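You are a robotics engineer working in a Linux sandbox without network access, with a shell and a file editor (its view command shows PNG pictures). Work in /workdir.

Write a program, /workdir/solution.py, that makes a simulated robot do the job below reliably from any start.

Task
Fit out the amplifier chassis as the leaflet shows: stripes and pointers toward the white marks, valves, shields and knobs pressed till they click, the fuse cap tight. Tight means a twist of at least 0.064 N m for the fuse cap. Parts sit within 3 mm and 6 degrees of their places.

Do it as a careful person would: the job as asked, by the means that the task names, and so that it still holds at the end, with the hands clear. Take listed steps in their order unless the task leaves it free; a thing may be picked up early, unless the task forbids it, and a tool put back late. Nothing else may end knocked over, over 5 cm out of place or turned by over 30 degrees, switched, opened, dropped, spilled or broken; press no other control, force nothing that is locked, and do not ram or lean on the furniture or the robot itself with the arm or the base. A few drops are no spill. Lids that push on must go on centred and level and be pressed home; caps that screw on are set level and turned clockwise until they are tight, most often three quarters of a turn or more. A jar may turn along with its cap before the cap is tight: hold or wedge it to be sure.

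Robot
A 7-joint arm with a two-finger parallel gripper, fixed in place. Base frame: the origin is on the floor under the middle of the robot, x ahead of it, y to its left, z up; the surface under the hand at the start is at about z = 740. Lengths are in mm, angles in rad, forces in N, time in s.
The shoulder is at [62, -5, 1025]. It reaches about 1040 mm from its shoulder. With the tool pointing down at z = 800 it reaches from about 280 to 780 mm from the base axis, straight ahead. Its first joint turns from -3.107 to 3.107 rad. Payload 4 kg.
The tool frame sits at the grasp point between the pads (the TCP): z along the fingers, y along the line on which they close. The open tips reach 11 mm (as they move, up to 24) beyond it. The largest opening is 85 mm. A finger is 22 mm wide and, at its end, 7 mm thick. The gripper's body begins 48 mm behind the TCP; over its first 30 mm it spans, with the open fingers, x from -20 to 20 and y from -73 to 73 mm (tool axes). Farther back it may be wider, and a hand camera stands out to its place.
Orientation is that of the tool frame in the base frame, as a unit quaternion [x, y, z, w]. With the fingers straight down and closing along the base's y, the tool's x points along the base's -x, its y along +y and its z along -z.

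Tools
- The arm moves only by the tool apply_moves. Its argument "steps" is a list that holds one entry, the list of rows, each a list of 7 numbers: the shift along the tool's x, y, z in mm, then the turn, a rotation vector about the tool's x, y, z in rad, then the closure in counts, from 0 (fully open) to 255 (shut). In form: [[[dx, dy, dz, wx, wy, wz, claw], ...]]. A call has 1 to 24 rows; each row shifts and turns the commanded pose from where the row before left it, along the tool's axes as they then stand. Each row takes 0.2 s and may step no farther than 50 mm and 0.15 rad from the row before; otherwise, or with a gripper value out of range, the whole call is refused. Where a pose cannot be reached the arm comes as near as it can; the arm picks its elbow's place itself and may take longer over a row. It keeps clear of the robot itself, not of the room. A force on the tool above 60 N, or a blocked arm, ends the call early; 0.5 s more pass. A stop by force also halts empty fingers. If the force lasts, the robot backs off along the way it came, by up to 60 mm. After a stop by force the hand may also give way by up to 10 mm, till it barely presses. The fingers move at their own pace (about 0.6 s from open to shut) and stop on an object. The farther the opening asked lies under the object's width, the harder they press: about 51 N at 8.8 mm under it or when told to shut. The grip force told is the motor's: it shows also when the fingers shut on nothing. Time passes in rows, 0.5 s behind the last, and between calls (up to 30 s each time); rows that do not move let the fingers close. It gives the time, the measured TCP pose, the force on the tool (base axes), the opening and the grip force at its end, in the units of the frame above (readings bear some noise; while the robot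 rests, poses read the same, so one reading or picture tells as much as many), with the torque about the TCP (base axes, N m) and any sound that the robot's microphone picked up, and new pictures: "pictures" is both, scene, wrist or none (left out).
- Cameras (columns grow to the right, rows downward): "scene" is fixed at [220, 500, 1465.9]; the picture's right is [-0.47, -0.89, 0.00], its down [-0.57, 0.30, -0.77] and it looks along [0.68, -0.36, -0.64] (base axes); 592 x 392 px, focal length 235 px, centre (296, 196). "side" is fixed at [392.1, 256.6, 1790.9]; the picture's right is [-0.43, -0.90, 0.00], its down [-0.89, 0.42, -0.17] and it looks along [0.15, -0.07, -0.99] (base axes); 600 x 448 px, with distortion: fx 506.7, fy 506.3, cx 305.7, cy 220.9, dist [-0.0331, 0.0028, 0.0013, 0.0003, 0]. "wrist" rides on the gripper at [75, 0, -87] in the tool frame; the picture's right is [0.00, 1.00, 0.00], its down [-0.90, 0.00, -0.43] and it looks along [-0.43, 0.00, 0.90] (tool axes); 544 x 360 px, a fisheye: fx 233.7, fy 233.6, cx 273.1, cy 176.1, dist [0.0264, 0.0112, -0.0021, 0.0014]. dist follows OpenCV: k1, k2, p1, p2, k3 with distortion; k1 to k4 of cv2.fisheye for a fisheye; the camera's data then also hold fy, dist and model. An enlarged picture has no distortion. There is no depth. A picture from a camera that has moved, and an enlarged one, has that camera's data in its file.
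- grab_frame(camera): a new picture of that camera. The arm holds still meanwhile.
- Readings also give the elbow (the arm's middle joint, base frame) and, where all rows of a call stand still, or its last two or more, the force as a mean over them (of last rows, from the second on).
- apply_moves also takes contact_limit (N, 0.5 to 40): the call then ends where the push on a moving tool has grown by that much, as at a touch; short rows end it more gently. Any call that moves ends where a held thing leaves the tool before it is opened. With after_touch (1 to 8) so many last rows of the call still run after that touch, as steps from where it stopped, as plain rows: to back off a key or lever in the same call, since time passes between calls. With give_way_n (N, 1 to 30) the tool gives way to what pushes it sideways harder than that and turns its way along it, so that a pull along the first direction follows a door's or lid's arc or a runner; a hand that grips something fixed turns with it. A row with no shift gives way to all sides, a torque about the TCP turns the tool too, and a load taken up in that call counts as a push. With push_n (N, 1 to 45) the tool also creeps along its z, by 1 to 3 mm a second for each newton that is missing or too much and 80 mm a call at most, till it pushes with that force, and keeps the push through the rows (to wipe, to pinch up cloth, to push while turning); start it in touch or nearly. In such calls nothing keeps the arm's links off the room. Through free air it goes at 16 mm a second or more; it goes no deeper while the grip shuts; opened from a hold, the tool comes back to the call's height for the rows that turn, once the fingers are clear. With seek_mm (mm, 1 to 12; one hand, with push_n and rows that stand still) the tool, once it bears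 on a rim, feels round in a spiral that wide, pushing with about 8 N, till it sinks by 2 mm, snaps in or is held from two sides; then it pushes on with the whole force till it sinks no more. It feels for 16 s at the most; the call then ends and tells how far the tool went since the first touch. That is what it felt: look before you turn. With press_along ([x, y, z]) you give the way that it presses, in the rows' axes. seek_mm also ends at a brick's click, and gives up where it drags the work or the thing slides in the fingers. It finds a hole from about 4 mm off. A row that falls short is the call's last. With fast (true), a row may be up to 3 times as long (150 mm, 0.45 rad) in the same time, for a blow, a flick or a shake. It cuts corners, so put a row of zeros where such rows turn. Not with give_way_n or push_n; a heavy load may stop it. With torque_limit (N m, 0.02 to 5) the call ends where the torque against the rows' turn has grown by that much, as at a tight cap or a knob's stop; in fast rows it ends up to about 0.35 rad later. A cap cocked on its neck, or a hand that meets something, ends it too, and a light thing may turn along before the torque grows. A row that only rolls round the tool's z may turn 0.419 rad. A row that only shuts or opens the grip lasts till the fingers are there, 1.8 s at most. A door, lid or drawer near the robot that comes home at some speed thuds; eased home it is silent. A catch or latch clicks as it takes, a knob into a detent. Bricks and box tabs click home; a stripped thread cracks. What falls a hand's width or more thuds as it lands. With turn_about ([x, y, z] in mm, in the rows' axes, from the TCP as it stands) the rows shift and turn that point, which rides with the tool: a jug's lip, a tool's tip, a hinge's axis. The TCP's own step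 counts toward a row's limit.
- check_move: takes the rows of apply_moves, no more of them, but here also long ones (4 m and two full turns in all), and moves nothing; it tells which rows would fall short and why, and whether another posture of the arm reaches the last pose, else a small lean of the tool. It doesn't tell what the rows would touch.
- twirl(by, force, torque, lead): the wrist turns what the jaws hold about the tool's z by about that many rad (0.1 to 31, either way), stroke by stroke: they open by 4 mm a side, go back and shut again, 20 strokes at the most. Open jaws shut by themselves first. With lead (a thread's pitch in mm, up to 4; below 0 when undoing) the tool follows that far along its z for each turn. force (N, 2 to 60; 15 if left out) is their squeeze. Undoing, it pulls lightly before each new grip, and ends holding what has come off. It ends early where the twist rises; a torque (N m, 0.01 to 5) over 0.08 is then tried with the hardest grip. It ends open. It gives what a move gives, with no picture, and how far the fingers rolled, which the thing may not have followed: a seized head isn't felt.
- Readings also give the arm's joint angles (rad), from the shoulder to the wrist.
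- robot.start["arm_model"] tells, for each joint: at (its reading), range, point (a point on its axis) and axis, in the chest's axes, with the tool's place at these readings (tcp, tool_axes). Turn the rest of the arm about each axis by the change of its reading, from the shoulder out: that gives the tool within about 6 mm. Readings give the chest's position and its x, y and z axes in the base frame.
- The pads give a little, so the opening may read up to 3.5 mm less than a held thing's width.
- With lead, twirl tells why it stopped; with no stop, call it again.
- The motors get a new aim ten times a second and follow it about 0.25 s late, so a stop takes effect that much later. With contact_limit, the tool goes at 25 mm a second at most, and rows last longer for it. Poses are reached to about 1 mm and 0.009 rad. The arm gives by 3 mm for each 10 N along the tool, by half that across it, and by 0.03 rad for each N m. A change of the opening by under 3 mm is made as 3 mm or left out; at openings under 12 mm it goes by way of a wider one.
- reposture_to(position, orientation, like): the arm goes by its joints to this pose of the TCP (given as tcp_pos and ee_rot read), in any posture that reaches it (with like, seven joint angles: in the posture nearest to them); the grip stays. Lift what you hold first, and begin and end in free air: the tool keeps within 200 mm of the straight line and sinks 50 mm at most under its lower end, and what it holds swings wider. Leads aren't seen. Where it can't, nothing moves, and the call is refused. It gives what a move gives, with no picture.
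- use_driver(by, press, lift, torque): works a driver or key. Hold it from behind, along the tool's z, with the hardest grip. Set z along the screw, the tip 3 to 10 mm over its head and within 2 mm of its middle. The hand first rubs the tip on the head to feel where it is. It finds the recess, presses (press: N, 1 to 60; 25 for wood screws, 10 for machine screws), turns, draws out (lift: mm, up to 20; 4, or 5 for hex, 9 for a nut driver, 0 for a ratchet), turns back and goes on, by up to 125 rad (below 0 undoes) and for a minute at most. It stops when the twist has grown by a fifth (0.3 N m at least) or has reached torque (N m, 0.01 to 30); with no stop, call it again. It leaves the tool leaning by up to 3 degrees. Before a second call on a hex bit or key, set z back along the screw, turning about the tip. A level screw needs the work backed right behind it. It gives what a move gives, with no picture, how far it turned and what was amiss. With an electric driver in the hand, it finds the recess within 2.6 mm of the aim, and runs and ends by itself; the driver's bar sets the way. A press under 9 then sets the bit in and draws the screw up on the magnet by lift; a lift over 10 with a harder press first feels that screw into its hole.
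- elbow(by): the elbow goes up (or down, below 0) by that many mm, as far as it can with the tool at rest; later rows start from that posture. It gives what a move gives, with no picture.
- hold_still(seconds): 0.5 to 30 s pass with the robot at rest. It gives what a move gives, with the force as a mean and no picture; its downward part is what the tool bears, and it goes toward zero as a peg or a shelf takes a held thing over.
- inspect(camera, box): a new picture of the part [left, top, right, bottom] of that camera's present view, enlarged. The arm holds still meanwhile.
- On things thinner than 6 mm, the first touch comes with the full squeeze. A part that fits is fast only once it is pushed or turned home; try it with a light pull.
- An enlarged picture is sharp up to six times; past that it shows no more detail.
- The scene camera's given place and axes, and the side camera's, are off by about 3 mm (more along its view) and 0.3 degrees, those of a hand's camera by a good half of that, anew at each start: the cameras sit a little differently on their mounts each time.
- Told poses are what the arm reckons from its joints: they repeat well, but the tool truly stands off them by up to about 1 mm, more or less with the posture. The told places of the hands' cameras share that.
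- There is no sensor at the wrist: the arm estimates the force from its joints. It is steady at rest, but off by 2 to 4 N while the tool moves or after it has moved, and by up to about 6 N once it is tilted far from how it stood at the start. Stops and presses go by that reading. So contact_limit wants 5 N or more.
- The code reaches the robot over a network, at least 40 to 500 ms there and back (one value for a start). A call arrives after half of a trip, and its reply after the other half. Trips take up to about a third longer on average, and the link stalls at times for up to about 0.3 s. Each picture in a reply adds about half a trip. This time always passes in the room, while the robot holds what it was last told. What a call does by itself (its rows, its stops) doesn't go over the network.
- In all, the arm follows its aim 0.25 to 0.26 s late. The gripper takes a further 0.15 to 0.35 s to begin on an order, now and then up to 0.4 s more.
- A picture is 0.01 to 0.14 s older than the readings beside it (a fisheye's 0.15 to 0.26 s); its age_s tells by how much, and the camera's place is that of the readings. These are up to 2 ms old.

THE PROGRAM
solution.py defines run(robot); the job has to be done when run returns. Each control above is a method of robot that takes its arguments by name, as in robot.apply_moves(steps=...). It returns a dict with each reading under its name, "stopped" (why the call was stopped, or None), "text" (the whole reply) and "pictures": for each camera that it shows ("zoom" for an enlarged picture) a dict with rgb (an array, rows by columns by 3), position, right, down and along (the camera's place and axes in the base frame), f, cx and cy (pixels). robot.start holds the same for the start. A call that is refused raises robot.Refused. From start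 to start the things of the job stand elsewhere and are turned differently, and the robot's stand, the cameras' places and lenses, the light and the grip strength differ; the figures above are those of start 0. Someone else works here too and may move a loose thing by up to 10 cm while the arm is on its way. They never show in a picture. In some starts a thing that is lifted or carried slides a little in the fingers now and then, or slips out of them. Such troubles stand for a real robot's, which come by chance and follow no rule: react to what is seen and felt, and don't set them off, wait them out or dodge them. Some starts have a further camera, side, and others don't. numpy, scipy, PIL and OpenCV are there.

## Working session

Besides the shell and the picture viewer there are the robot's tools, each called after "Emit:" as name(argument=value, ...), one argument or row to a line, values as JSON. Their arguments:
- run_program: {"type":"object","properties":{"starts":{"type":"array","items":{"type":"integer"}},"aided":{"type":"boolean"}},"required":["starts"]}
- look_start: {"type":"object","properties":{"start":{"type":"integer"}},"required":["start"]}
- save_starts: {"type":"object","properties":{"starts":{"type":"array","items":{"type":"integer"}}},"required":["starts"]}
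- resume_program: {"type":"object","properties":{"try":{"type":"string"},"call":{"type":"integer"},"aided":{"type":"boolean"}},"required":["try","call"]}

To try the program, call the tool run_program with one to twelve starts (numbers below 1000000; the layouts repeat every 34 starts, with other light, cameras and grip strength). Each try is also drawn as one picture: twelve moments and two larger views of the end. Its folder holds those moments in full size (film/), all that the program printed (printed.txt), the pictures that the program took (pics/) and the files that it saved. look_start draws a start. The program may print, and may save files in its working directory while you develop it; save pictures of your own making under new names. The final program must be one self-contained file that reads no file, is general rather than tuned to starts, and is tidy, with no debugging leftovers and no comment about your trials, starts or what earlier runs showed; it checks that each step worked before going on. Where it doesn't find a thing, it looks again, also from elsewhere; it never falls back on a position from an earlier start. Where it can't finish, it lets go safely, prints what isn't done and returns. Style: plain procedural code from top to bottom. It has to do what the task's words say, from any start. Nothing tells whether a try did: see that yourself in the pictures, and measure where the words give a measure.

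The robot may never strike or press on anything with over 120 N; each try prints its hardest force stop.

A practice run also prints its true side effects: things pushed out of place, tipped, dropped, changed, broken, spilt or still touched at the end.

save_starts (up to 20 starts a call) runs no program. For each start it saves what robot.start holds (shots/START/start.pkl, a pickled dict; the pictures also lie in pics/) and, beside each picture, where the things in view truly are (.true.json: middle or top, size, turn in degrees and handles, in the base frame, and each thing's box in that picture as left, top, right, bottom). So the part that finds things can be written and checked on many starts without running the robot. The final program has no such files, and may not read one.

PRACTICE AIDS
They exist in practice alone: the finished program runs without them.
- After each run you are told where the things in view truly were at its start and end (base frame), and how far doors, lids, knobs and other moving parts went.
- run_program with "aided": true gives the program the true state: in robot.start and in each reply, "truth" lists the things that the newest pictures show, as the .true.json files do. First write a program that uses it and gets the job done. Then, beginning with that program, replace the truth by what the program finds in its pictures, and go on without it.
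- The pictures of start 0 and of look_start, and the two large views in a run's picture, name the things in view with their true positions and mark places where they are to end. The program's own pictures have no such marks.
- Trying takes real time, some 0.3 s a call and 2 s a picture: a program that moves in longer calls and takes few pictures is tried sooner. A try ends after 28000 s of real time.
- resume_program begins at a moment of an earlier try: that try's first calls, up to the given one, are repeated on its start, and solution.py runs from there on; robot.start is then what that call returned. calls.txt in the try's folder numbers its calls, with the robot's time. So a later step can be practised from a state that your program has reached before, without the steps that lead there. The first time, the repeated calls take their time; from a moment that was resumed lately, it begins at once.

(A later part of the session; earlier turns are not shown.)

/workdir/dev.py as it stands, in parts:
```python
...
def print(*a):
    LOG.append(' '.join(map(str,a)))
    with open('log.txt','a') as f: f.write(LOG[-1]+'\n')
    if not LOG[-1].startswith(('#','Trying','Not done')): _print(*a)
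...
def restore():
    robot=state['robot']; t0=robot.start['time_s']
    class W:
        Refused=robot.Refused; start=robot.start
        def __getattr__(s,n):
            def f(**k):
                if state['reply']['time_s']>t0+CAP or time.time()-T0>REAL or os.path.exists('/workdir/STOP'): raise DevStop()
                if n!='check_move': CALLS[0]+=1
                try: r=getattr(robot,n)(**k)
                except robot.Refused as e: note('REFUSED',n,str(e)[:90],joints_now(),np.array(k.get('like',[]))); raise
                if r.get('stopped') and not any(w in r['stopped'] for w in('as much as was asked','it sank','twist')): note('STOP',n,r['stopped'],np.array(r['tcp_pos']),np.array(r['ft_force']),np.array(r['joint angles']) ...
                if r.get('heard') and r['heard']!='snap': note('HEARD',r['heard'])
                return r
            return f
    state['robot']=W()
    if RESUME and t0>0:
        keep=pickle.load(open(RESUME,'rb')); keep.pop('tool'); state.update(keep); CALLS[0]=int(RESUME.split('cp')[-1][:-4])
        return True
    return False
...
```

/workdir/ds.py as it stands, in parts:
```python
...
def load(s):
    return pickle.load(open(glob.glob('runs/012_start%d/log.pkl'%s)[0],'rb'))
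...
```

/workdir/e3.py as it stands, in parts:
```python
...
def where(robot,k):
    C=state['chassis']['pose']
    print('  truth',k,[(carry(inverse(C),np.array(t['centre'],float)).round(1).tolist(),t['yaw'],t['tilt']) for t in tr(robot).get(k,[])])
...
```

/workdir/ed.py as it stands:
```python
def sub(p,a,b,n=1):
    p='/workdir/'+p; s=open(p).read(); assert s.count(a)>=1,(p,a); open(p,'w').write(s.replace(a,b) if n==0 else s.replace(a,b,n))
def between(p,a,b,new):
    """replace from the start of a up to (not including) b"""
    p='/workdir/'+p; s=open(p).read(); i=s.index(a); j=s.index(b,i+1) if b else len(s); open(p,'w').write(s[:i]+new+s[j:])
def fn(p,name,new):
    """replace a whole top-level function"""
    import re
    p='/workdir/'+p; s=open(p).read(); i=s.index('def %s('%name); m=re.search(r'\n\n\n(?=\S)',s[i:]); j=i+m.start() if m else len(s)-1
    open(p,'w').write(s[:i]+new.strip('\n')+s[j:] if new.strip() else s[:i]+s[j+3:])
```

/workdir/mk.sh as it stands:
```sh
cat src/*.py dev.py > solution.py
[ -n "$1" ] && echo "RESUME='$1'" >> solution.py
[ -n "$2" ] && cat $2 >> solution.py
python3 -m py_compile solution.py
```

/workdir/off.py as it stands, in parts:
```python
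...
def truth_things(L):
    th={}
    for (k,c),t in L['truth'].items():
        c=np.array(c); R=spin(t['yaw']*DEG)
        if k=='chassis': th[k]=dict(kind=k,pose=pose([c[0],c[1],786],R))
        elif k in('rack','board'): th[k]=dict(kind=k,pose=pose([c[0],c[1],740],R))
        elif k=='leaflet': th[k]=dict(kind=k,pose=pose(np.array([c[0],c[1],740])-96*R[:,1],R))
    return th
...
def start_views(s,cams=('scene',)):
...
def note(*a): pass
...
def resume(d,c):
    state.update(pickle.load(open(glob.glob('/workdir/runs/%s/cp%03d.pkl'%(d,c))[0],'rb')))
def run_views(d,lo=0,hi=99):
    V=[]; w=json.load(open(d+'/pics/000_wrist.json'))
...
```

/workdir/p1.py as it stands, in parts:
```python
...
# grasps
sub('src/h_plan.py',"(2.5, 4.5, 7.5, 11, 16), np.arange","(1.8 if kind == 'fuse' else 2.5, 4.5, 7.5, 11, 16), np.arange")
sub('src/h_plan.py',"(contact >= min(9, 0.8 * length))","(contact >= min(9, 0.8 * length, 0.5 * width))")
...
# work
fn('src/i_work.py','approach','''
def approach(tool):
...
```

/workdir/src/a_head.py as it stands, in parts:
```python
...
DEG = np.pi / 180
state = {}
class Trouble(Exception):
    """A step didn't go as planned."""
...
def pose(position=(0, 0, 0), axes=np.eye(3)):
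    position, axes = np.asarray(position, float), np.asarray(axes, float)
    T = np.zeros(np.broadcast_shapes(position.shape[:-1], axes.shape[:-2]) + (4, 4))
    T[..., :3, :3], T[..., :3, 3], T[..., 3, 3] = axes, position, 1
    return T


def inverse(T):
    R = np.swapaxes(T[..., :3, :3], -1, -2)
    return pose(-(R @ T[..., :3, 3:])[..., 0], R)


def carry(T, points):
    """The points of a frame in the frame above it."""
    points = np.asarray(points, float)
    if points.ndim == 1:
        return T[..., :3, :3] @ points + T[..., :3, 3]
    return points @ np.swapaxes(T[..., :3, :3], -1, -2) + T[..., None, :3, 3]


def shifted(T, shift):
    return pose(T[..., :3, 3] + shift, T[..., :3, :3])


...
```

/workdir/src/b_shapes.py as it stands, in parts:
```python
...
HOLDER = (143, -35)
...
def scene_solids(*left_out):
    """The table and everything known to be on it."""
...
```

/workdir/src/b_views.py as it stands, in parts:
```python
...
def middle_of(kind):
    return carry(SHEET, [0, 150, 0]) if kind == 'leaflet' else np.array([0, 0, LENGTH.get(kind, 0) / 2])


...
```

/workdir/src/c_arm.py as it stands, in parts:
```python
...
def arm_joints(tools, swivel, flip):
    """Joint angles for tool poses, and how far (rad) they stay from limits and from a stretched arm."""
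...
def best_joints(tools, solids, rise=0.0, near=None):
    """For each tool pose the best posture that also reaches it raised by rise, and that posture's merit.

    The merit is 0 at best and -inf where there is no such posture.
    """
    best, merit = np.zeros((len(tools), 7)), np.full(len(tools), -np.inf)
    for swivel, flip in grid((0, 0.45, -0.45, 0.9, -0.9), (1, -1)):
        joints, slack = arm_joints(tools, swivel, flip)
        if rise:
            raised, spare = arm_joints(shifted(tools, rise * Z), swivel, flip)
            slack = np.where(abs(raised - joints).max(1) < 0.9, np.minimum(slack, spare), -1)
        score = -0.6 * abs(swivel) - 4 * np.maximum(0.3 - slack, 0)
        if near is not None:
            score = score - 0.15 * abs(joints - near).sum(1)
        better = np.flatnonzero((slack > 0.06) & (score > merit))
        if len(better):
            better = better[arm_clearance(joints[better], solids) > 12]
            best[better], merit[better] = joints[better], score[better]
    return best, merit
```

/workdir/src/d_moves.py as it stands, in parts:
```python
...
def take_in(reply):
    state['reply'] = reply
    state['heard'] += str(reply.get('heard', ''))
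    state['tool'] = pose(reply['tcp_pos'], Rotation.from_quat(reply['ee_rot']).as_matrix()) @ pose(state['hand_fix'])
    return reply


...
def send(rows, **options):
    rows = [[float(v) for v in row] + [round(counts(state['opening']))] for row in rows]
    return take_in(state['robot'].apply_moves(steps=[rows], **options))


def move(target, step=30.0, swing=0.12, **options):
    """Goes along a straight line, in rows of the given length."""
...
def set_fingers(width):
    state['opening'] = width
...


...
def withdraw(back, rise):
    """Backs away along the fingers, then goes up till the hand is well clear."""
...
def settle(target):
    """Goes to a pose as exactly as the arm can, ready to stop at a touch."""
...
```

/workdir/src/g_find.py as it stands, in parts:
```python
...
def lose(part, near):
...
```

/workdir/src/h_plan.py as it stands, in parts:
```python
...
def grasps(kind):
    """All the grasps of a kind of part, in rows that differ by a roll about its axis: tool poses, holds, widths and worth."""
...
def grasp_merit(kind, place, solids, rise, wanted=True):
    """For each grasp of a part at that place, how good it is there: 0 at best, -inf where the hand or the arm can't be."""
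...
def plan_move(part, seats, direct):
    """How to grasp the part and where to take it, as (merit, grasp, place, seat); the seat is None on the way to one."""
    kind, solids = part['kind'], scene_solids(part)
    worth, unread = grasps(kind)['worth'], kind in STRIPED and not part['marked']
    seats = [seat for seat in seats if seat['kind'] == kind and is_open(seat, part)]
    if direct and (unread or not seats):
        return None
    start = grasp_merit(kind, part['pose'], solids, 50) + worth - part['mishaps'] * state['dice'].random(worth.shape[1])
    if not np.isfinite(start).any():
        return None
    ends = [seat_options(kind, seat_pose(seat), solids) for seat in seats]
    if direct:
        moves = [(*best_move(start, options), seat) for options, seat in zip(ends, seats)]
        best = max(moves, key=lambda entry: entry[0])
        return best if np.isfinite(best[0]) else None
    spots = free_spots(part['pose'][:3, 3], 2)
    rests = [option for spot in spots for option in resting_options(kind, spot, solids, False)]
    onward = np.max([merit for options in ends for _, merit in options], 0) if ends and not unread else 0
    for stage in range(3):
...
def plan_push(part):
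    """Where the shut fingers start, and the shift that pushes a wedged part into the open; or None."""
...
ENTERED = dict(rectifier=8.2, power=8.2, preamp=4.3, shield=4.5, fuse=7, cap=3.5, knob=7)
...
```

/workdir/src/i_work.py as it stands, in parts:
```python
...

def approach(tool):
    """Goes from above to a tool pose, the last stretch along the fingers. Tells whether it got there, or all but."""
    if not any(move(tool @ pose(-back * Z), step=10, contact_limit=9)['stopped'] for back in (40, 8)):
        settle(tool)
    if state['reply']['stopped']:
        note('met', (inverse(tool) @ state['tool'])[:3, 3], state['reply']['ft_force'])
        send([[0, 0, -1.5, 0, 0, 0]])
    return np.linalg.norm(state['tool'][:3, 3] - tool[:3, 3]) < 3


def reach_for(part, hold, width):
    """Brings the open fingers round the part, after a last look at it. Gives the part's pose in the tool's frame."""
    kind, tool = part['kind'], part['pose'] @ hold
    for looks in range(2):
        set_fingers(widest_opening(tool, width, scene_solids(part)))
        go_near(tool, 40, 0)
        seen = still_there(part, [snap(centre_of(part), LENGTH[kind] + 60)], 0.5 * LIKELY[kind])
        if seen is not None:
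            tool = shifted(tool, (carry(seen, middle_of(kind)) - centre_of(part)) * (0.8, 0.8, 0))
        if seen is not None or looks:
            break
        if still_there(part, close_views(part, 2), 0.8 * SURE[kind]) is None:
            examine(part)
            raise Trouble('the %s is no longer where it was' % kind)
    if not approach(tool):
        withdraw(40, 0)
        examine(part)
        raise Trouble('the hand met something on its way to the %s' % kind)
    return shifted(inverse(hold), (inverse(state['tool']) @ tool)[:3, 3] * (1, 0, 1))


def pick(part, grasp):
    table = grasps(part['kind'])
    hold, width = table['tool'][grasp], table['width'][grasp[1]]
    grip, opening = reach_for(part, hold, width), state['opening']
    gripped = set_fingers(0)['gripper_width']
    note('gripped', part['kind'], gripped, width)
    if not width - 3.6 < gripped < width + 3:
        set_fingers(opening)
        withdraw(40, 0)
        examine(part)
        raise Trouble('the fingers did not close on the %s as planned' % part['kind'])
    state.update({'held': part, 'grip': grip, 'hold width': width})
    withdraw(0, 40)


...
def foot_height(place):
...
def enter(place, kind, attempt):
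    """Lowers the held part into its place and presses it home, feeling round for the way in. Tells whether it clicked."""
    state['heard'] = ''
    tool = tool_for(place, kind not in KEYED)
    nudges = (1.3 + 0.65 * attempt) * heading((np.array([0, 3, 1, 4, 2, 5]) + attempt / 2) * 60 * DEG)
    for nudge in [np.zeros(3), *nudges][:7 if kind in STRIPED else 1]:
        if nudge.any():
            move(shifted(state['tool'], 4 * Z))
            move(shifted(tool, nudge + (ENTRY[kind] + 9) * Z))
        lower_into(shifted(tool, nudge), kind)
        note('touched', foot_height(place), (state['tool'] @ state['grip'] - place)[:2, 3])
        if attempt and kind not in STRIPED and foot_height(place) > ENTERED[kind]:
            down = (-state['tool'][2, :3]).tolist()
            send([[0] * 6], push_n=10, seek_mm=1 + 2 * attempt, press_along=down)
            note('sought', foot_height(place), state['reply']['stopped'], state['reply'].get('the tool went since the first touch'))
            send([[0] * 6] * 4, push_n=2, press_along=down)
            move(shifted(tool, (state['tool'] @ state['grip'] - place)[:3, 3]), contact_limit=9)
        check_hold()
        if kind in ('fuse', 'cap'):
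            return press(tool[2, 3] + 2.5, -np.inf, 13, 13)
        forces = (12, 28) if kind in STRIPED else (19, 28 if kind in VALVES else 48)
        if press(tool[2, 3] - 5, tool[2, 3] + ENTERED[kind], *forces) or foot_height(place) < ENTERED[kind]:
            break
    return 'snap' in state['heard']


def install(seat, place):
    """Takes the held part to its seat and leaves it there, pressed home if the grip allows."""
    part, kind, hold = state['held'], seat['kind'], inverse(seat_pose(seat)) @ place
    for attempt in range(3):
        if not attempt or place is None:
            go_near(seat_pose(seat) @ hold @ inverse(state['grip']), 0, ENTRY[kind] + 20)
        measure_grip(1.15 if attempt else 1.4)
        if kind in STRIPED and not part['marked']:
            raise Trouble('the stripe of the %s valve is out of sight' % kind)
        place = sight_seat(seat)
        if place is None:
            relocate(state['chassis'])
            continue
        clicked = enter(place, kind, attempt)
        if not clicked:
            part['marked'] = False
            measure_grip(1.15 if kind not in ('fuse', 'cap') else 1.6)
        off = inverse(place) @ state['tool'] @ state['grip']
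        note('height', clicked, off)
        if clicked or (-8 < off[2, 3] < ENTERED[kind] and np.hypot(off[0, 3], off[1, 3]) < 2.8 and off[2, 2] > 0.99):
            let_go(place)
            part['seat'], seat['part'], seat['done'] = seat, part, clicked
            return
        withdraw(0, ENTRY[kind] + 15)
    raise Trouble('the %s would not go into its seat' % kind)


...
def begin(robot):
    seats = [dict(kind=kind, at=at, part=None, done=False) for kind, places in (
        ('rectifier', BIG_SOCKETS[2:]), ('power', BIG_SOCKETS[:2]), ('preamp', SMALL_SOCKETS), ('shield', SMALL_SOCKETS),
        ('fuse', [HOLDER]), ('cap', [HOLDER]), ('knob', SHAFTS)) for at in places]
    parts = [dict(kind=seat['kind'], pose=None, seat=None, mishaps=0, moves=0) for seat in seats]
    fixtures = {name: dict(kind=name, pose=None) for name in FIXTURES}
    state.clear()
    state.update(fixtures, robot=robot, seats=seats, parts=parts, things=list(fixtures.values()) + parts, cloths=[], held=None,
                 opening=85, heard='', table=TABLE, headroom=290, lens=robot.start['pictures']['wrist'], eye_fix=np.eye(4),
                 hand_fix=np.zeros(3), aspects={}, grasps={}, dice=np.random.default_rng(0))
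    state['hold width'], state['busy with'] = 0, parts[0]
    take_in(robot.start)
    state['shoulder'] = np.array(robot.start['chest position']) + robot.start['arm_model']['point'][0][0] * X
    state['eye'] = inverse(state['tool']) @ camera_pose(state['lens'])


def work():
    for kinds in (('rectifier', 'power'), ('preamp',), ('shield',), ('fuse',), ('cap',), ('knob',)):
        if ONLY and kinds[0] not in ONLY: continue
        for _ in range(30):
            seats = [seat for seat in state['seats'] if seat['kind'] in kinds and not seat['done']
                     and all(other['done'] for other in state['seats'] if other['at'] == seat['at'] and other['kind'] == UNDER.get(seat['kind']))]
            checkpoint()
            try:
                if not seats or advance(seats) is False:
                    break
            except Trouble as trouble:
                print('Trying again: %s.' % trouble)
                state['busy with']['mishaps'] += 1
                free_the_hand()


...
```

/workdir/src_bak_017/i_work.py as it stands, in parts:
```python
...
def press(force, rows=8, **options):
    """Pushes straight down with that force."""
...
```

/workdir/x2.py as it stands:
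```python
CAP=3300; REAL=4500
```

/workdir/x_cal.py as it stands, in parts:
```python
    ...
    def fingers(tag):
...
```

```bash
cd /workdir; export OMP_NUM_THREADS=1 OPENBLAS_NUM_THREADS=1; cat > p3.py <<'E'
exec(open('ed.py').read())
sub('src/c_arm.py','''    """For each tool pose the best posture that also reaches it raised by rise, and that posture's merit.
''','''    """For each tool pose the best posture that also reaches it raised by rise and drawn back, and that posture's merit.
''')
sub('src/c_arm.py','''        if rise:
            raised, spare = arm_joints(shifted(tools, rise * Z), swivel, flip)
            slack = np.where(abs(raised - joints).max(1) < 0.9, np.minimum(slack, spare), -1)
''','''        for others, allowance in ((shifted(tools, rise * Z), 0), (tools @ pose(-40 * Z), 0.04)) if rise else ():
            postures, spare = arm_joints(others, swivel, flip)
            slack = np.where(abs(postures - joints).max(1) < 0.9, np.minimum(slack, spare + allowance), -1)
''')
sub('src/h_plan.py','''    if not np.isfinite(start).any():
        return None
    ends =''','''    misses = sum(np.sum((part['pose'] @ grasps(kind)['tool'])[..., :3, :3] * axes, (-1, -2)) > 2.9 for axes in part['misses'])
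    start -= np.where(misses < 2, 1.5 * misses, np.inf)
    if not np.isfinite(start).any():
        return None
    ends =''')
sub('src/i_work.py','''    grip, opening = reach_for(part, hold, width), state['opening']
''','''    part['misses'].append((part['pose'] @ hold)[:3, :3])
    grip, opening = reach_for(part, hold, width), state['opening']
''')
sub('src/i_work.py','''    state.update({'held': part,''','''    part['misses'].clear()
    state.update({'held': part,''')
sub('src/i_work.py','''    withdraw(40, 0)
    lose(part, centre)
''','''    withdraw(40, 0)
    lose(part, centre)
    part['misses'].clear()
''')
sub('src/i_work.py',"mishaps=0, moves=0)","mishaps=0, moves=0, misses=[])")
fn('src/i_work.py','approach','''
def approach(tool):
    """Goes from above to a tool pose, the last stretch along the fingers. Tells whether it got there, or all but."""
    for backs in ((40, 8), ()):
        if not any(move(tool @ pose(-back * Z), step=10, contact_limit=9)['stopped'] for back in backs):
            settle(tool)
        if not state['reply']['stopped']:
            break
        note('met', (inverse(tool) @ state['tool'])[:3, 3], state['reply']['ft_force'])
        send([[0, 0, -1.5, 0, 0, 0]])
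        if not 3 < np.linalg.norm(state['tool'][:3, 3] - tool[:3, 3]) < 42:
            break
    return np.linalg.norm(state['tool'][:3, 3] - tool[:3, 3]) < 3
''')
sub('src/i_work.py','''feeling round for the way in. Tells whether it clicked."""
    state['heard'] = \'\'
''','''feeling round for the way in.

    Tells whether it clicked, and whether it had sunk in before it was pressed.
    """
    state['heard'] = \'\'
''')
sub('src/i_work.py','''        if kind in ('fuse', 'cap'):
            return press(tool[2, 3] + 2.5, -np.inf, 13, 13)
''','''        if kind in ('fuse', 'cap'):
            return press(tool[2, 3] + 2.5, -np.inf, 13, 13), False
        sank = state['reply']['stopped'] and foot_height(place) < ENTERED[kind]
''') if 0 else None
sub('src/i_work.py','''        if kind in ('fuse', 'cap'):
            return press(tool[2, 3] + 2.5, -np.inf, 13, 13)
''','''        sank = abs(foot_height(place)) < ENTERED[kind]
        if kind in ('fuse', 'cap'):
            return press(tool[2, 3] + 2.5, -np.inf, 13, 13), sank
''')
sub('src/i_work.py',"    return 'snap' in state['heard']\n\n\ndef install","    return 'snap' in state['heard'], sank\n\n\ndef install")
sub('src/i_work.py',"        clicked = enter(place, kind, attempt)","        clicked, sank = enter(place, kind, attempt)")
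sub('src/i_work.py','''        if clicked or (-8 < off[2, 3] < ENTERED[kind] and np.hypot(off[0, 3], off[1, 3]) < 2.8 and off[2, 2] > 0.99):
''','''        aside, lean = (9, 20 * DEG) if sank else (2.8, 8 * DEG)
        if clicked or (-8 < off[2, 3] < ENTERED[kind] and np.hypot(off[0, 3], off[1, 3]) < aside and off[2, 2] > np.cos(lean)):
''')
fn('src/i_work.py','tighten','''
def screw_upright(part, hold):
    """Screws the cap down with the wrist. Tells whether it came tight; a cap that binds early is undone again."""
    reach_for(part, hold, 18.3)
    rolled = 0.0
    for _ in range(3):
        reply = take_in(state['robot'].twirl(by=14, force=20, torque=0.1, lead=1.5))
        rolled += reply.get('fingers rolled', 0)
        note('twirl', reply.get('fingers rolled'), reply['stopped'], reply.get('heard'))
        if reply['stopped']:
            break
    if rolled < 4:
        take_in(state['robot'].twirl(by=-rolled - 1, force=20, lead=-1.5))
    return 'twist' in str(reply['stopped']) and rolled >= 4


def screw_aslant(part, hold, stroke):
    """Screws the cap down by swinging the leaning hand round it, stroke by stroke. Tells whether it came tight."""
    axis = carry(reach_for(part, hold, 18.3), middle_of('cap'))
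    start, rolled, stalls, rows = state['tool'], 0.0, 0, int(np.ceil(stroke / 0.07))
    row = -stroke / rows * np.r_[1.5 / (2 * np.pi) * start[2, :3], start[2, :3]]
    while rolled < 22 and stalls < 2:
        set_fingers(14)
        note('closed', state['reply']['gripper_width'], state['reply']['grasp_force'], state['reply']['ft_force'], state['reply']['ft_torque'])
        stopped = send([row] * rows, turn_about=axis.tolist(), torque_limit=0.1)['stopped']
        gained = Rotation.from_matrix(start[:3, :3].T @ state['tool'][:3, :3]).magnitude()
        note('stroke', gained, rolled, stopped, state['reply']['ft_force'], state['reply']['ft_torque'])
        rolled, stalls = rolled + gained, (stalls + 1) * bool(stopped and gained < 0.25)
        set_fingers(30)
        move(shifted(start, -min(1.5 * rolled / (2 * np.pi), 3) * Z))
        settle(shifted(start, -min(1.5 * rolled / (2 * np.pi), 3) * Z))
    return stalls == 2 and rolled >= 4


def tighten(seat):
    """Screws the cap down till it is tight, with the hand upright if the arm reaches that far."""
    part, table = seat['part'], grasps('cap')
    merit = grasp_merit('cap', shifted(part['pose'], -4 * Z), scene_solids(part), 30, table['hold'] == 0) + table['worth']
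    merit -= 0.1 * np.linalg.norm(table['tool'][..., :2, 3], axis=-1)
    for steps in (0, 6, 5, 4, 3, 2):
        least = np.min([np.roll(merit, k, 0) for k in range(steps + 1)], 0)
        least[(table['tool'][..., 2, 2] < -0.999) == bool(steps)] = -np.inf
        if np.isfinite(least.max()):
            hold = table['tool'][np.unravel_index(np.argmax(least), least.shape)]
            note('tighten', steps, least.max(), hold)
            seat['done'] = screw_aslant(part, hold, steps * 15 * DEG) if steps else screw_upright(part, hold)
            set_fingers(30)
            return withdraw(0, 40)
    raise Trouble('the cap is out of reach')
''')
sub('src/i_work.py',"            except Trouble as trouble:\n                print('Trying","            except (Trouble, state['robot'].Refused) as trouble:\n                print('Trying")
sub('dev.py',"keep.pop('tool'); state.update(keep);","keep.pop('tool'); state.update(keep); [p.setdefault('misses',[]) for p in state['parts']];")
sub('off.py',"%(d,c))[0],'rb')))\n","%(d,c))[0],'rb'))); [p.setdefault('misses',[]) for p in state['parts']]\n")
E
python3 p3.py; cat > t31.py <<'E'
exec(open('off.py').read())
for d,c,kind in (('022_start176',943,'knob'),('022_start171',340,'preamp'),('022_start184',728,'knob')):
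    resume(d,c)
    for part in state['parts']:
        if part['kind']==kind and part['seat'] is None and part['pose'] is not None:
            part['mishaps']=0
            for k in range(5):
                t=time.time(); S=[s for s in state['seats'] if not s['done']]
                pl=plan_move(part,S,True) or plan_move(part,S,False)
                if pl is None: print(d,'none',plan_push(part) is not None); break
                T=part['pose']@grasps(kind)['tool'][pl[1]]; print(d,round(pl[0],2),pl[1],T[:3,2],pl[3] and pl[3]['at'],'%.1fs'%(time.time()-t)); part['misses'].append(T[:3,:3])
for s in range(34):
    V,L=start_views(s); C=truth_things(L)['chassis']['pose']; S=pickle.load(open('/workdir/shots/%d/start.pkl'%s,'rb'))
    sh=np.array(S['chest position'])+S['arm_model']['point'][0][0]*X
    print(s,int(np.linalg.norm((carry(C,[*HOLDER,0])-sh)[:2])),end='; ')
E
python3 t31.py
```

```text
022_start176 -0.78 (np.int64(0), np.int64(460)) [ 0.03 -0.03 -1.  ] None 25.1s
022_start176 -0.78 (np.int64(0), np.int64(465)) [ 0.03 -0.03 -1.  ] None 21.7s
022_start176 -1.63 (np.int64(0), np.int64(444)) [ 0.23 -0.49 -0.84] None 21.7s
022_start176 -1.63 (np.int64(0), np.int64(448)) [ 0.23 -0.49 -0.84] None 20.9s
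022_start176 -2.28 (np.int64(0), np.int64(460)) [ 0.03 -0.03 -1.  ] None 21.7s
022_start171 -1.24 (np.int64(0), np.int64(130)) [-0.26  0.12 -0.96] (-24, -35) 1.0s
022_start171 -2.74 (np.int64(0), np.int64(130)) [-0.26  0.12 -0.96] (-24, -35) 0.9s
022_start171 -2.82 (np.int64(23), np.int64(163)) [-0.02 -0.15 -0.99] (-24, -35) 0.9s
022_start171 -4.32 (np.int64(23), np.int64(163)) [-0.02 -0.15 -0.99] (-24, -35) 0.9s
022_start171 1.81 (np.int64(23), np.int64(180)) [-0.02 -0.15 -0.99] None 13.4s
022_start184 -2.13 (np.int64(0), np.int64(506)) [ 0.9  -0.31 -0.31] None 9.7s
022_start184 -3.63 (np.int64(0), np.int64(506)) [ 0.9  -0.31 -0.31] None 10.6s
022_start184 -0.62 (np.int64(0), np.int64(461)) [-0.05  0.01 -1.  ] None 22.8s
022_start184 -0.89 (np.int64(0), np.int64(466)) [-0.05  0.01 -1.  ] None 22.2s
022_start184 -1.79 (np.int64(0), np.int64(480)) [ 0.43 -0.15 -0.89] None 22.4s
0 559; 1 511; 2 599; 3 645; 4 663; 5 519; 6 542; 7 489; 8 477; 9 517; 10 807; 11 476; 12 508; 13 637; 14 529; 15 447; 16 494; 17 480; 18 646; 19 528; 20 468; 21 598; 22 573; 23 682; 24 515; 25 623; 26 508; 27 535; 28 677; 29 514; 30 655; 31 501; 32 673; 33 475; 
```

```bash
cd /workdir; sh mk.sh "" x2.py; rm -f STOP; free -m | head -2
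```

```text
               total        used        free      shared  buff/cache   available
Mem:            3984         404        3391          13         434        3580
```

Emit:
run_program(
  starts=[214,204,207,208,216,222,227,231],
)

```text
start 214: the program ran to its end; ended at 1764 s after 843 calls; force stops 0; side effects: none; picture: runs/023_start214/film.png
truly, at the start (base frame, mm): amplifier chassis middle [509.0, -487.0, 789.0], turned -23.0 degrees; power valve middle [317.0, -588.0, 793.0], turned 45.0 degrees; power valve middle [222.0, -587.0, 793.0], turned 45.0 degrees; rectifier valve middle [269.0, -540.0, 800.0], turned 45.0 degrees; preamp valve middle [270.0, -635.0, 783.0], turned 45.0 degrees; valve shield middle [662.0, -118.0, 761.0], turned 130.0 degrees; preamp valve middle [318.0, -683.0, 783.0], turned 45.0 degrees; valve shield middle [678.0, -169.0, 761.0], turned 115.0 degrees; preamp valve middle [365.0, -636.0, 783.0], turned 45.0 degrees; valve shield middle [771.0, -384.0, 754.0], turned 94.0 degrees; pointer knob middle [662.0, -295.0, 754.0], turned -42.0 degrees; pointer knob middle [731.0, -262.0, 758.0], turned -133.0 degrees; fuse cap middle [802.0, -288.0, 749.0], turned -137.0 degrees; amplifier leaflet middle [280.0, -271.0, 873.0], turned 45.0 degrees; valve rack middle [293.0, -612.0, 750.0], turned 45.0 degrees
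truly, at the end (base frame, mm): amplifier chassis middle [509.0, -487.0, 789.0], turned -23.0 degrees; power valve middle [467.0, -424.0, 831.0], turned -23.0 degrees; power valve middle [523.0, -447.0, 831.0], turned -23.0 degrees; rectifier valve middle [581.0, -472.0, 839.0], turned -23.0 degrees; preamp valve middle [422.0, -488.0, 818.0], turned 30.0 degrees; valve shield middle [370.0, -467.0, 819.0], turned -156.0 degrees; preamp valve middle [473.0, -510.0, 817.0], turned 24.0 degrees; valve shield middle [473.0, -510.0, 819.0], turned -140.0 degrees; preamp valve middle [370.0, -467.0, 818.0], turned 34.0 degrees; valve shield middle [422.0, -488.0, 819.0], turned 116.0 degrees; pointer knob middle [528.0, -536.0, 798.0], turned -22.0 degrees; pointer knob middle [577.0, -557.0, 798.0], turned -22.0 degrees; fuse cap middle [628.0, -574.0, 813.0], turned -53.0 degrees; valve rack middle [293.0, -611.0, 750.0], turned 45.0 degrees; shield board middle [690.0, -216.0, 749.0], turned 45.0 degrees; amplifier leaflet middle [272.0, -259.0, 873.0], turned 47.0 degrees
open:  t1764

start 204: the program ran to its end; ended at 1823 s after 850 calls; force stops 0; side effects: none; picture: runs/023_start204/film.png
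truly, at the start (base frame, mm): amplifier chassis middle [658.0, 188.0, 789.0], turned -92.0 degrees; power valve middle [660.0, 442.0, 793.0], turned -90.0 degrees; power valve middle [617.0, 375.0, 755.0], turned -94.0 degrees; rectifier valve middle [728.0, 442.0, 800.0], turned -90.0 degrees; preamp valve middle [660.0, 508.0, 783.0], turned -90.0 degrees; valve shield middle [621.0, -39.0, 761.0], turned 109.0 degrees; preamp valve middle [670.0, 382.0, 764.0], turned -110.0 degrees; valve shield middle [540.0, -104.0, 760.0], turned 180.0 degrees; preamp valve middle [592.0, 442.0, 783.0], turned -90.0 degrees; valve shield middle [757.0, -40.0, 761.0], turned 18.0 degrees; pointer knob middle [531.0, -153.0, 752.0], turned -123.0 degrees; pointer knob middle [654.0, -165.0, 752.0], turned -23.0 degrees; fuse cap middle [747.0, -162.0, 749.0], turned 66.0 degrees; shield board middle [660.0, -85.0, 749.0], turned -90.0 degrees
truly, at the end (base frame, mm): amplifier chassis middle [658.0, 188.0, 789.0], turned -92.0 degrees; power valve middle [701.0, 250.0, 831.0], turned -92.0 degrees; power valve middle [699.0, 189.0, 831.0], turned -92.0 degrees; rectifier valve middle [697.0, 126.0, 838.0], turned -92.0 degrees; preamp valve middle [626.0, 326.0, 819.0], turned -172.0 degrees; valve shield middle [623.0, 214.0, 819.0], turned -121.0 degrees; preamp valve middle [625.0, 270.0, 818.0], turned -13.0 degrees; valve shield middle [627.0, 325.0, 819.0], turned 149.0 degrees; preamp valve middle [623.0, 213.0, 818.0], turned -167.0 degrees; valve shield middle [625.0, 270.0, 819.0], turned 176.0 degrees; pointer knob middle [616.0, 100.0, 798.0], turned -92.0 degrees; pointer knob middle [618.0, 154.0, 798.0], turned -92.0 degrees; fuse cap middle [618.0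, 47.0, 813.0], turned 153.0 degrees; shield board middle [660.0, -85.0, 749.0], turned -90.0 degrees; amplifier leaflet middle [898.0, 229.0, 873.0], turned -89.0 degrees; valve rack middle [659.0, 485.0, 750.0], turned -92.0 degrees
open:  t1823

start 207: the program ran to its end; ended at 1519 s after 748 calls; force stops 0; side effects: none; picture: runs/023_start207/film.png
truly, at the start (base frame, mm): amplifier chassis middle [640.0, 55.0, 789.0], turned 90.0 degrees; power valve middle [640.0, -192.0, 793.0], turned 90.0 degrees; power valve middle [572.0, -258.0, 793.0], turned 90.0 degrees; rectifier valve middle [572.0, -192.0, 800.0], turned 90.0 degrees; preamp valve middle [592.0, -134.0, 750.0], turned 69.0 degrees; valve shield middle [674.0, 344.0, 761.0], turned 163.0 degrees; preamp valve middle [708.0, -258.0, 783.0], turned 90.0 degrees; valve shield middle [770.0, 474.0, 754.0], turned -125.0 degrees; preamp valve middle [708.0, -192.0, 783.0], turned 90.0 degrees; valve shield middle [630.0, 396.0, 761.0], turned 82.0 degrees; pointer knob middle [578.0, 398.0, 758.0], turned 168.0 degrees; pointer knob middle [529.0, 375.0, 758.0], turned -125.0 degrees; fuse cap middle [772.0, 341.0, 749.0], turned 93.0 degrees; amplifier leaflet middle [380.0, 94.0, 873.0], turned 90.0 degrees
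truly, at the end (base frame, mm): amplifier chassis middle [640.0, 55.0, 789.0], turned 90.0 degrees; power valve middle [599.0, 53.0, 831.0], turned 90.0 degrees; power valve middle [598.0, -8.0, 831.0], turned 90.0 degrees; rectifier valve middle [598.0, 116.0, 839.0], turned 90.0 degrees; preamp valve middle [675.0, 31.0, 818.0], turned -147.0 degrees; valve shield middle [675.0, 31.0, 819.0], turned -88.0 degrees; preamp valve middle [675.0, -81.0, 818.0], turned 87.0 degrees; valve shield middle [675.0, -25.0, 819.0], turned -119.0 degrees; preamp valve middle [675.0, -24.0, 818.0], turned -176.0 degrees; valve shield middle [675.0, -81.0, 819.0], turned 73.0 degrees; pointer knob middle [678.0, 91.0, 798.0], turned 90.0 degrees; pointer knob middle [678.0, 145.0, 798.0], turned 91.0 degrees; fuse cap middle [675.0, 198.0, 813.0], turned -71.0 degrees; amplifier leaflet middle [380.0, 94.0, 873.0], turned 90.0 degrees; shield board middle [640.0, 335.0, 749.0], turned 90.0 degrees; valve rack middle [638.0, -230.0, 750.0], turned 93.0 degrees
open:  t1519

start 208: the program ran to its end; ended at 2958 s after 1441 calls; force stops 1, the hardest at 60 N; side effects: none; picture: runs/023_start208/film.png
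truly, at the start (base frame, mm): amplifier chassis middle [552.0, 205.0, 789.0], turned 5.0 degrees; power valve middle [543.0, 390.0, 755.0], turned 65.0 degrees; power valve middle [678.0, 558.0, 793.0], turned -90.0 degrees; rectifier valve middle [677.0, 406.0, 758.0], turned 151.0 degrees; preamp valve middle [618.0, 422.0, 750.0], turned -153.0 degrees; valve shield middle [656.0, 80.0, 754.0], turned 129.0 degrees; preamp valve middle [542.0, 558.0, 783.0], turned -90.0 degrees; valve shield middle [702.0, -102.0, 761.0], turned -4.0 degrees; preamp valve middle [542.0, 492.0, 783.0], turned -90.0 degrees; valve shield middle [560.0, -12.0, 761.0], turned 18.0 degrees; pointer knob middle [623.0, -99.0, 758.0], turned 47.0 degrees; pointer knob middle [497.0, -123.0, 748.0], turned -111.0 degrees; fuse cap middle [634.0, -35.0, 757.0], turned -139.0 degrees; shield board middle [601.0, -45.0, 749.0], turned -103.0 degrees
truly, at the end (base frame, mm): amplifier chassis middle [552.0, 205.0, 789.0], turned 5.0 degrees; cartridge fuse middle [411.0, 446.0, 743.0], turned 7.0 degrees; power valve middle [547.0, 247.0, 831.0], turned 5.0 degrees; power valve middle [486.0, 242.0, 831.0], turned 5.0 degrees; rectifier valve middle [610.0, 253.0, 839.0], turned 5.0 degrees; preamp valve middle [420.0, 159.0, 818.0], turned -94.0 degrees; valve shield middle [531.0, 168.0, 819.0], turned -55.0 degrees; preamp valve middle [531.0, 168.0, 817.0], turned -90.0 degrees; valve shield middle [420.0, 159.0, 819.0], turned 36.0 degrees; preamp valve middle [476.0, 164.0, 818.0], turned -89.0 degrees; valve shield middle [476.0, 164.0, 819.0], turned -89.0 degrees; pointer knob middle [645.0, 174.0, 798.0], turned 5.0 degrees; pointer knob middle [591.0, 170.0, 798.0],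 turned 5.0 degrees; fuse cap middle [634.0, -35.0, 757.0], turned -139.0 degrees; shield board middle [601.0, -44.0, 749.0], turned -103.0 degrees; amplifier leaflet middle [862.0, 281.0, 873.0], turned -91.0 degrees
open: fuse cap t2958

start 216: the program ran to its end; ended at 2042 s after 962 calls; force stops 0; side effects: none; picture: runs/023_start216/film.png
truly, at the start (base frame, mm): amplifier chassis middle [515.0, -462.0, 789.0], turned 132.0 degrees; power valve middle [317.0, -588.0, 793.0], turned 45.0 degrees; power valve middle [222.0, -587.0, 793.0], turned 45.0 degrees; rectifier valve middle [269.0, -540.0, 800.0], turned 45.0 degrees; preamp valve middle [369.0, -545.0, 750.0], turned 17.0 degrees; valve shield middle [610.0, -152.0, 761.0], turned 146.0 degrees; preamp valve middle [318.0, -683.0, 783.0], turned 45.0 degrees; valve shield middle [662.0, -94.0, 761.0], turned 45.0 degrees; preamp valve middle [365.0, -636.0, 783.0], turned 45.0 degrees; valve shield middle [621.0, -227.0, 761.0], turned -150.0 degrees; pointer knob middle [633.0, -293.0, 748.0], turned -145.0 degrees; pointer knob middle [737.0, -215.0, 758.0], turned 75.0 degrees; fuse cap middle [829.0, -260.0, 749.0], turned -28.0 degrees; amplifier leaflet middle [248.0, -300.0, 873.0], turned 45.0 degrees
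truly, at the end (base frame, mm): amplifier chassis middle [515.0, -462.0, 789.0], turned 132.0 degrees; power valve middle [485.0, -491.0, 831.0], turned 132.0 degrees; power valve middle [526.0, -536.0, 831.0], turned 132.0 degrees; rectifier valve middle [443.0, -445.0, 839.0], turned 132.0 degrees; preamp valve middle [632.0, -540.0, 818.0], turned -137.0 degrees; valve shield middle [632.0, -540.0, 819.0], turned 72.0 degrees; preamp valve middle [595.0, -498.0, 818.0], turned 166.0 degrees; valve shield middle [557.0, -456.0, 819.0], turned 115.0 degrees; preamp valve middle [557.0, -457.0, 818.0], turned -161.0 degrees; valve shield middle [594.0, -498.0, 819.0], turned -169.0 degrees; pointer knob middle [483.0, -369.0, 798.0], turned 132.0 degrees; pointer knob middle [519.0, -409.0, 798.0], turned 132.0 degrees; fuse cap middle [445.0, -332.0, 813.0], turned -93.0 degrees; amplifier leaflet middle [248.0, -300.0, 873.0], turned 45.0 degrees; shield board middle [681.0, -232.0, 749.0], turned 46.0 degrees; valve rack middle [293.0, -612.0, 750.0], turned 45.0 degrees
open:  t2042

start 222: the program ran to its end; ended at 1896 s after 795 calls; force stops 0; side effects: none; picture: runs/023_start222/film.png
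truly, at the start (base frame, mm): amplifier chassis middle [640.0, 55.0, 789.0], turned 90.0 degrees; power valve middle [698.0, -139.0, 755.0], turned 79.0 degrees; power valve middle [572.0, -258.0, 793.0], turned 90.0 degrees; rectifier valve middle [572.0, -192.0, 800.0], turned 90.0 degrees; preamp valve middle [640.0, -258.0, 783.0], turned 90.0 degrees; valve shield middle [529.0, 257.0, 759.0], turned -90.0 degrees; preamp valve middle [645.0, -151.0, 759.0], turned -29.0 degrees; valve shield middle [767.0, 300.0, 758.0], turned 0.0 degrees; preamp valve middle [708.0, -192.0, 783.0], turned 90.0 degrees; valve shield middle [608.0, 277.0, 761.0], turned -80.0 degrees; pointer knob middle [655.0, 305.0, 758.0], turned -150.0 degrees; pointer knob middle [609.0, 358.0, 758.0], turned -172.0 degrees; fuse cap middle [728.0, 412.0, 749.0], turned 39.0 degrees; amplifier leaflet middle [390.0, 101.0, 873.0], turned 88.0 degrees; shield board middle [640.0, 335.0, 749.0], turned 90.0 degrees
truly, at the end (base frame, mm): amplifier chassis middle [640.0, 55.0, 789.0], turned 90.0 degrees; power valve middle [598.0, 53.0, 831.0], turned 90.0 degrees; power valve middle [598.0, -8.0, 831.0], turned 90.0 degrees; rectifier valve middle [598.0, 116.0, 839.0], turned 90.0 degrees; preamp valve middle [675.0, -82.0, 818.0], turned 151.0 degrees; valve shield middle [675.0, 31.0, 819.0], turned 111.0 degrees; preamp valve middle [675.0, 32.0, 818.0], turned 62.0 degrees; valve shield middle [675.0, -81.0, 819.0], turned -134.0 degrees; preamp valve middle [675.0, -25.0, 818.0], turned 162.0 degrees; valve shield middle [675.0, -25.0, 819.0], turned -89.0 degrees; pointer knob middle [679.0, 91.0, 798.0], turned 90.0 degrees; pointer knob middle [679.0, 145.0, 798.0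], turned 90.0 degrees; fuse cap middle [675.0, 198.0, 813.0], turned 69.0 degrees; amplifier leaflet middle [390.0, 101.0, 873.0], turned 88.0 degrees; shield board middle [640.0, 335.0, 749.0], turned 90.0 degrees; valve rack middle [640.0, -225.0, 750.0], turned 90.0 degrees
open:  t1896

start 227: the program ran to its end; ended at 3164 s after 1412 calls; force stops 0; side effects: none; picture: runs/023_start227/film.png
truly, at the start (base frame, mm): amplifier chassis middle [658.0, 68.0, 789.0], turned 83.0 degrees; cartridge fuse middle [720.0, 302.0, 764.0], turned 90.0 degrees; power valve middle [640.0, -192.0, 793.0], turned 90.0 degrees; power valve middle [572.0, -258.0, 793.0], turned 90.0 degrees; rectifier valve middle [578.0, -131.0, 758.0], turned -90.0 degrees; preamp valve middle [640.0, -258.0, 783.0], turned 90.0 degrees; valve shield middle [555.0, 302.0, 780.0], turned 90.0 degrees; preamp valve middle [708.0, -258.0, 783.0], turned 90.0 degrees; valve shield middle [734.0, 350.0, 761.0], turned 0.0 degrees; preamp valve middle [690.0, -122.0, 750.0], turned 93.0 degrees; valve shield middle [672.0, 315.0, 761.0], turned -142.0 degrees; pointer knob middle [598.0, 377.0, 758.0], turned -94.0 degrees; pointer knob middle [612.0, 319.0, 758.0], turned 141.0 degrees; fuse cap middle [765.0, 396.0, 749.0], turned 101.0 degrees; amplifier leaflet middle [384.0, 16.0, 873.0], turned 89.0 degrees
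truly, at the end (base frame, mm): amplifier chassis middle [658.0, 68.0, 789.0], turned 83.0 degrees; cartridge fuse middle [665.0, 246.0, 743.0], turned -112.0 degrees; power valve middle [616.0, 71.0, 831.0], turned 83.0 degrees; power valve middle [608.0, 10.0, 831.0], turned 83.0 degrees; rectifier valve middle [623.0, 133.0, 839.0], turned 83.0 degrees; preamp valve middle [683.0, -16.0, 818.0], turned 160.0 degrees; valve shield middle [683.0, -16.0, 819.0], turned 158.0 degrees; preamp valve middle [676.0, -71.0, 818.0], turned 84.0 degrees; valve shield middle [690.0, 40.0, 819.0], turned 173.0 degrees; preamp valve middle [689.0, 39.0, 818.0], turned 120.0 degrees; valve shield middle [676.0, -71.0, 819.0], turned -103.0 degrees; pointer knob middle [707.0, 153.0, 798.0], turned 84.0 degrees; pointer knob middle [700.0, 99.0, 798.0], turned 83.0 degrees; fuse cap middle [765.0, 396.0, 749.0], turned 101.0 degrees; shield board middle [640.0, 335.0, 749.0], turned 90.0 degrees; amplifier leaflet middle [384.0, 16.0, 873.0], turned 89.0 degrees
open: fuse cap t3164

start 231: the program ran to its end; ended at 3306 s after 1276 calls; force stops 0; side effects: none; picture: runs/023_start231/film.png
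truly, at the start (base frame, mm): amplifier chassis middle [626.0, 73.0, 789.0], turned -90.0 degrees; power valve middle [565.0, 259.0, 755.0], turned -84.0 degrees; power valve middle [678.0, 408.0, 793.0], turned -90.0 degrees; rectifier valve middle [678.0, 342.0, 800.0], turned -90.0 degrees; preamp valve middle [610.0, 408.0, 783.0], turned -90.0 degrees; valve shield middle [695.0, -152.0, 780.0], turned -90.0 degrees; preamp valve middle [542.0, 408.0, 783.0], turned -90.0 degrees; valve shield middle [612.0, -154.0, 761.0], turned -38.0 degrees; preamp valve middle [542.0, 342.0, 783.0], turned -90.0 degrees; valve shield middle [567.0, -246.0, 761.0], turned -86.0 degrees; pointer knob middle [499.0, -306.0, 748.0], turned 80.0 degrees; pointer knob middle [472.0, -97.0, 750.0], turned 139.0 degrees; fuse cap middle [694.0, -276.0, 749.0], turned 6.0 degrees; shield board middle [610.0, -185.0, 749.0], turned -90.0 degrees
truly, at the end (base frame, mm): amplifier chassis middle [626.0, 72.0, 789.0], turned -89.0 degrees; power valve middle [667.0, 75.0, 831.0], turned -89.0 degrees; power valve middle [666.0, 136.0, 831.0], turned -89.0 degrees; rectifier valve middle [668.0, 12.0, 838.0], turned -89.0 degrees; preamp valve middle [591.0, 96.0, 818.0], turned -96.0 degrees; valve shield middle [590.0, 152.0, 819.0], turned -176.0 degrees; preamp valve middle [590.0, 152.0, 817.0], turned -80.0 degrees; valve shield middle [589.0, 208.0, 819.0], turned 118.0 degrees; preamp valve middle [589.0, 208.0, 817.0], turned -164.0 degrees; valve shield middle [590.0, 96.0, 819.0], turned -137.0 degrees; pointer knob middle [588.0, -18.0, 798.0], turned -90.0 degrees; pointer knob middle [424.0, 28.0, 750.0], turned 131.0 degrees; fuse cap middle [592.0, -71.0,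 813.0], turned 140.0 degrees; shield board middle [610.0, -185.0, 749.0], turned -90.0 degrees
Stopping: dev cap.
open: knob t3306
```

```bash
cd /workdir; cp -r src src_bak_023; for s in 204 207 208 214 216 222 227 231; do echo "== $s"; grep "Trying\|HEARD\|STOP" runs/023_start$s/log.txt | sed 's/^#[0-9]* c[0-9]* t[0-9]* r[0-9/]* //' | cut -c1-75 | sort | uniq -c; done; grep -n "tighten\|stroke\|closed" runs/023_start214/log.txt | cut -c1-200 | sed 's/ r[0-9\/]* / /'
```

```text
== 204
      1 Trying again: the hand cannot get at the preamp.
      1 Trying again: the power did not stay where it was put.
== 207
== 208
      1 STOP apply_moves stopped in row 1: the force on the tool passed its limit a
      2 Trying again: the fingers did not close on the fuse as planned.
      1 Trying again: the fuse does not sit right.
      1 Trying again: the fuse is no longer where it was.
      1 Trying again: the fuse would not go into its seat.
      6 Trying again: the hand cannot get at the fuse.
      1 Trying again: the hand met something on its way to the knob.
== 214
      2 STOP apply_moves stopped in row 18: the torque grew by the amount asked; th
      3 STOP apply_moves stopped in row 2: the torque grew by the amount asked; the
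      1 STOP apply_moves stopped in row 3: the arm was blocked; the commanded pose 
      2 STOP apply_moves stopped in row 4: the torque grew by the amount asked; the
      1 STOP apply_moves stopped in row 5: the torque grew by the amount asked; the
== 216
      1 HEARD thud
      1 STOP reposture_to the held thing left the tool; the commanded pose is now t
      1 Trying again: the fingers did not close on the knob as planned.
      2 Trying again: the hand met something on its way to the knob.
      1 Trying again: the knob slipped out of the fingers.
== 222
      1 Trying again: the preamp is no longer where it was.
== 227
      1 Trying again: the fuse does not sit right.
     22 Trying again: the hand cannot get at the fuse.
      1 Trying again: the shield did not stay where it was put.
== 231
      1 STOP reposture_to the held thing left the tool; the commanded pose is now t
      1 Trying again: the cap slipped out of the fingers.
235:#234 c626 t1362 tighten 5 -0.12 <-5.5 -1.5 29.1 z(0.48 0.13 -0.87) yaw15.0>
237:#236 c635 t1381 closed 18.40 19.20 [-0.8, -0.9, -1.5] [0.13, -0.18, 0.18]
239:#238 c636 t1382 stroke 0.20 0.00 stopped in row 4: the torque grew by the amount asked; the commanded pose is now the measu [-1.0, -2.4, 0.0] [0.24, -0.23, 0.27]
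240:#239 c642 t1389 closed 18.70 18.90 [0.0, -3.6, -0.5] [0.14, -0.39, 0.24]
241:#240 c643 t1394 stroke 1.31 0.20 None [-1.1, -0.6, -0.9] [-0.04, -0.25, 0.31]
242:#241 c648 t1402 closed 18.40 18.40 [-1.2, -2.2, -2.1] [0.42, -0.45, 0.28]
243:#242 c649 t1407 stroke 1.31 1.51 None [2.2, 1.7, 0.0] [-0.05, -0.11, 0.13]
244:#243 c655 t1416 closed 18.70 19.00 [-2.4, -1.7, -0.7] [0.22, -0.34, 0.31]
245:#244 c656 t1420 stroke 1.30 2.82 None [0.6, 0.9, -1.0] [0.11, -0.36, 0.3]
246:#245 c662 t1430 closed 18.70 19.60 [0.4, -0.2, -0.4] [0.02, 0.03, 0.11]
248:#247 c663 t1432 stroke 0.24 4.12 stopped in row 4: the torque grew by the amount asked; the commanded pose is now the measu [-1.0, -1.2, 0.8] [0.24, -0.27, 0.32]
249:#248 c668 t1438 closed 18.70 19.10 [-1.8, -1.3, -0.4] [0.22, -0.33, 0.16]
250:#249 c669 t1443 stroke 1.31 4.37 None [1.1, -1.3, -1.6] [0.05, -0.18, 0.19]
251:#250 c675 t1452 closed 18.40 18.10 [-2.4, -2.0, 0.0] [0.33, -0.31, 0.31]
252:#251 c676 t1458 stroke 1.31 5.67 None [0.1, 0.5, -0.5] [-0.09, -0.11, 0.23]
253:#252 c679 t1464 closed 18.70 18.70 [-1.2, -2.1, 0.9] [0.1, 0.11, 0.25]
255:#254 c680 t1468 stroke 1.15 6.98 stopped in row 18: the torque grew by the amount asked; the commanded pose is now the meas [-1.9, -0.5, -1.0] [-0.02, -0.23, 0.36]
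256:#255 c686 t1478 closed 18.70 17.60 [-2.1, -2.2, 1.3] [0.17, -0.24, 0.22]
258:#257 c687 t1479 stroke 0.04 8.14 stopped in row 2: the torque grew by the amount asked; the commanded pose is now the measu [-1.2, -1.7, 1.2] [0.24, -0.09, 0.24]
259:#258 c693 t1486 closed 18.70 19.10 [1.7, -3.7, 1.2] [0.34, 0.0, 0.28]
261:#260 c694 t1490 stroke 1.14 8.18 stopped in row 18: the torque grew by the amount asked; the commanded pose is now the meas [-0.7, -1.7, -0.5] [0.09, -0.23, 0.2]
262:#261 c700 t1499 closed 18.40 18.70 [-0.8, -3.8, -0.3] [0.09, -0.18, 0.21]
263:#262 c701 t1504 stroke 1.30 9.32 None [0.8, 0.2, -1.4] [0.14, -0.29, 0.2]
264:#263 c707 t1513 closed 18.70 19.20 [-1.5, 0.1, -0.4] [0.2, -0.17, 0.17]
265:#264 c708 t1517 stroke 1.32 10.63 None [3.3, 0.9, 0.0] [0.06, -0.18, 0.2]
266:#265 c714 t1526 closed 18.70 19.00 [-0.6, -2.3, 0.4] [-0.08, -0.24, 0.04]
268:#267 c715 t1528 stroke 0.26 11.94 stopped in row 5: the torque grew by the amount asked; the commanded pose is now the measu [-1.7, -1.6, 1.2] [0.07, 0.08, 0.26]
269:#268 c721 t1536 closed 18.70 19.00 [-3.0, -2.0, -0.5] [0.25, -0.17, 0.24]
270:#269 c722 t1540 stroke 1.30 12.20 None [1.4, 1.5, -0.4] [0.1, -0.14, 0.18]
271:#270 c728 t1550 closed 18.40 18.70 [-1.3, -0.4, -0.5] [0.04, -0.24, 0.19]
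273:#272 c729 t1551 stroke 0.04 13.50 stopped in row 2: the torque grew by the amount asked; the commanded pose is now the measu [-1.9, 0.5, -0.2] [0.2, -0.18, 0.07]
274:#273 c735 t1558 closed 18.40 18.30 [-2.1, -0.8, 0.0] [0.22, -0.2, 0.09]
276:#275 c736 t1559 stroke 0.03 13.54 stopped in row 2: the torque grew by the amount asked; the commanded pose is now the measu [-0.8, -1.1, -1.4] [0.14, -0.23, 0.22]
```

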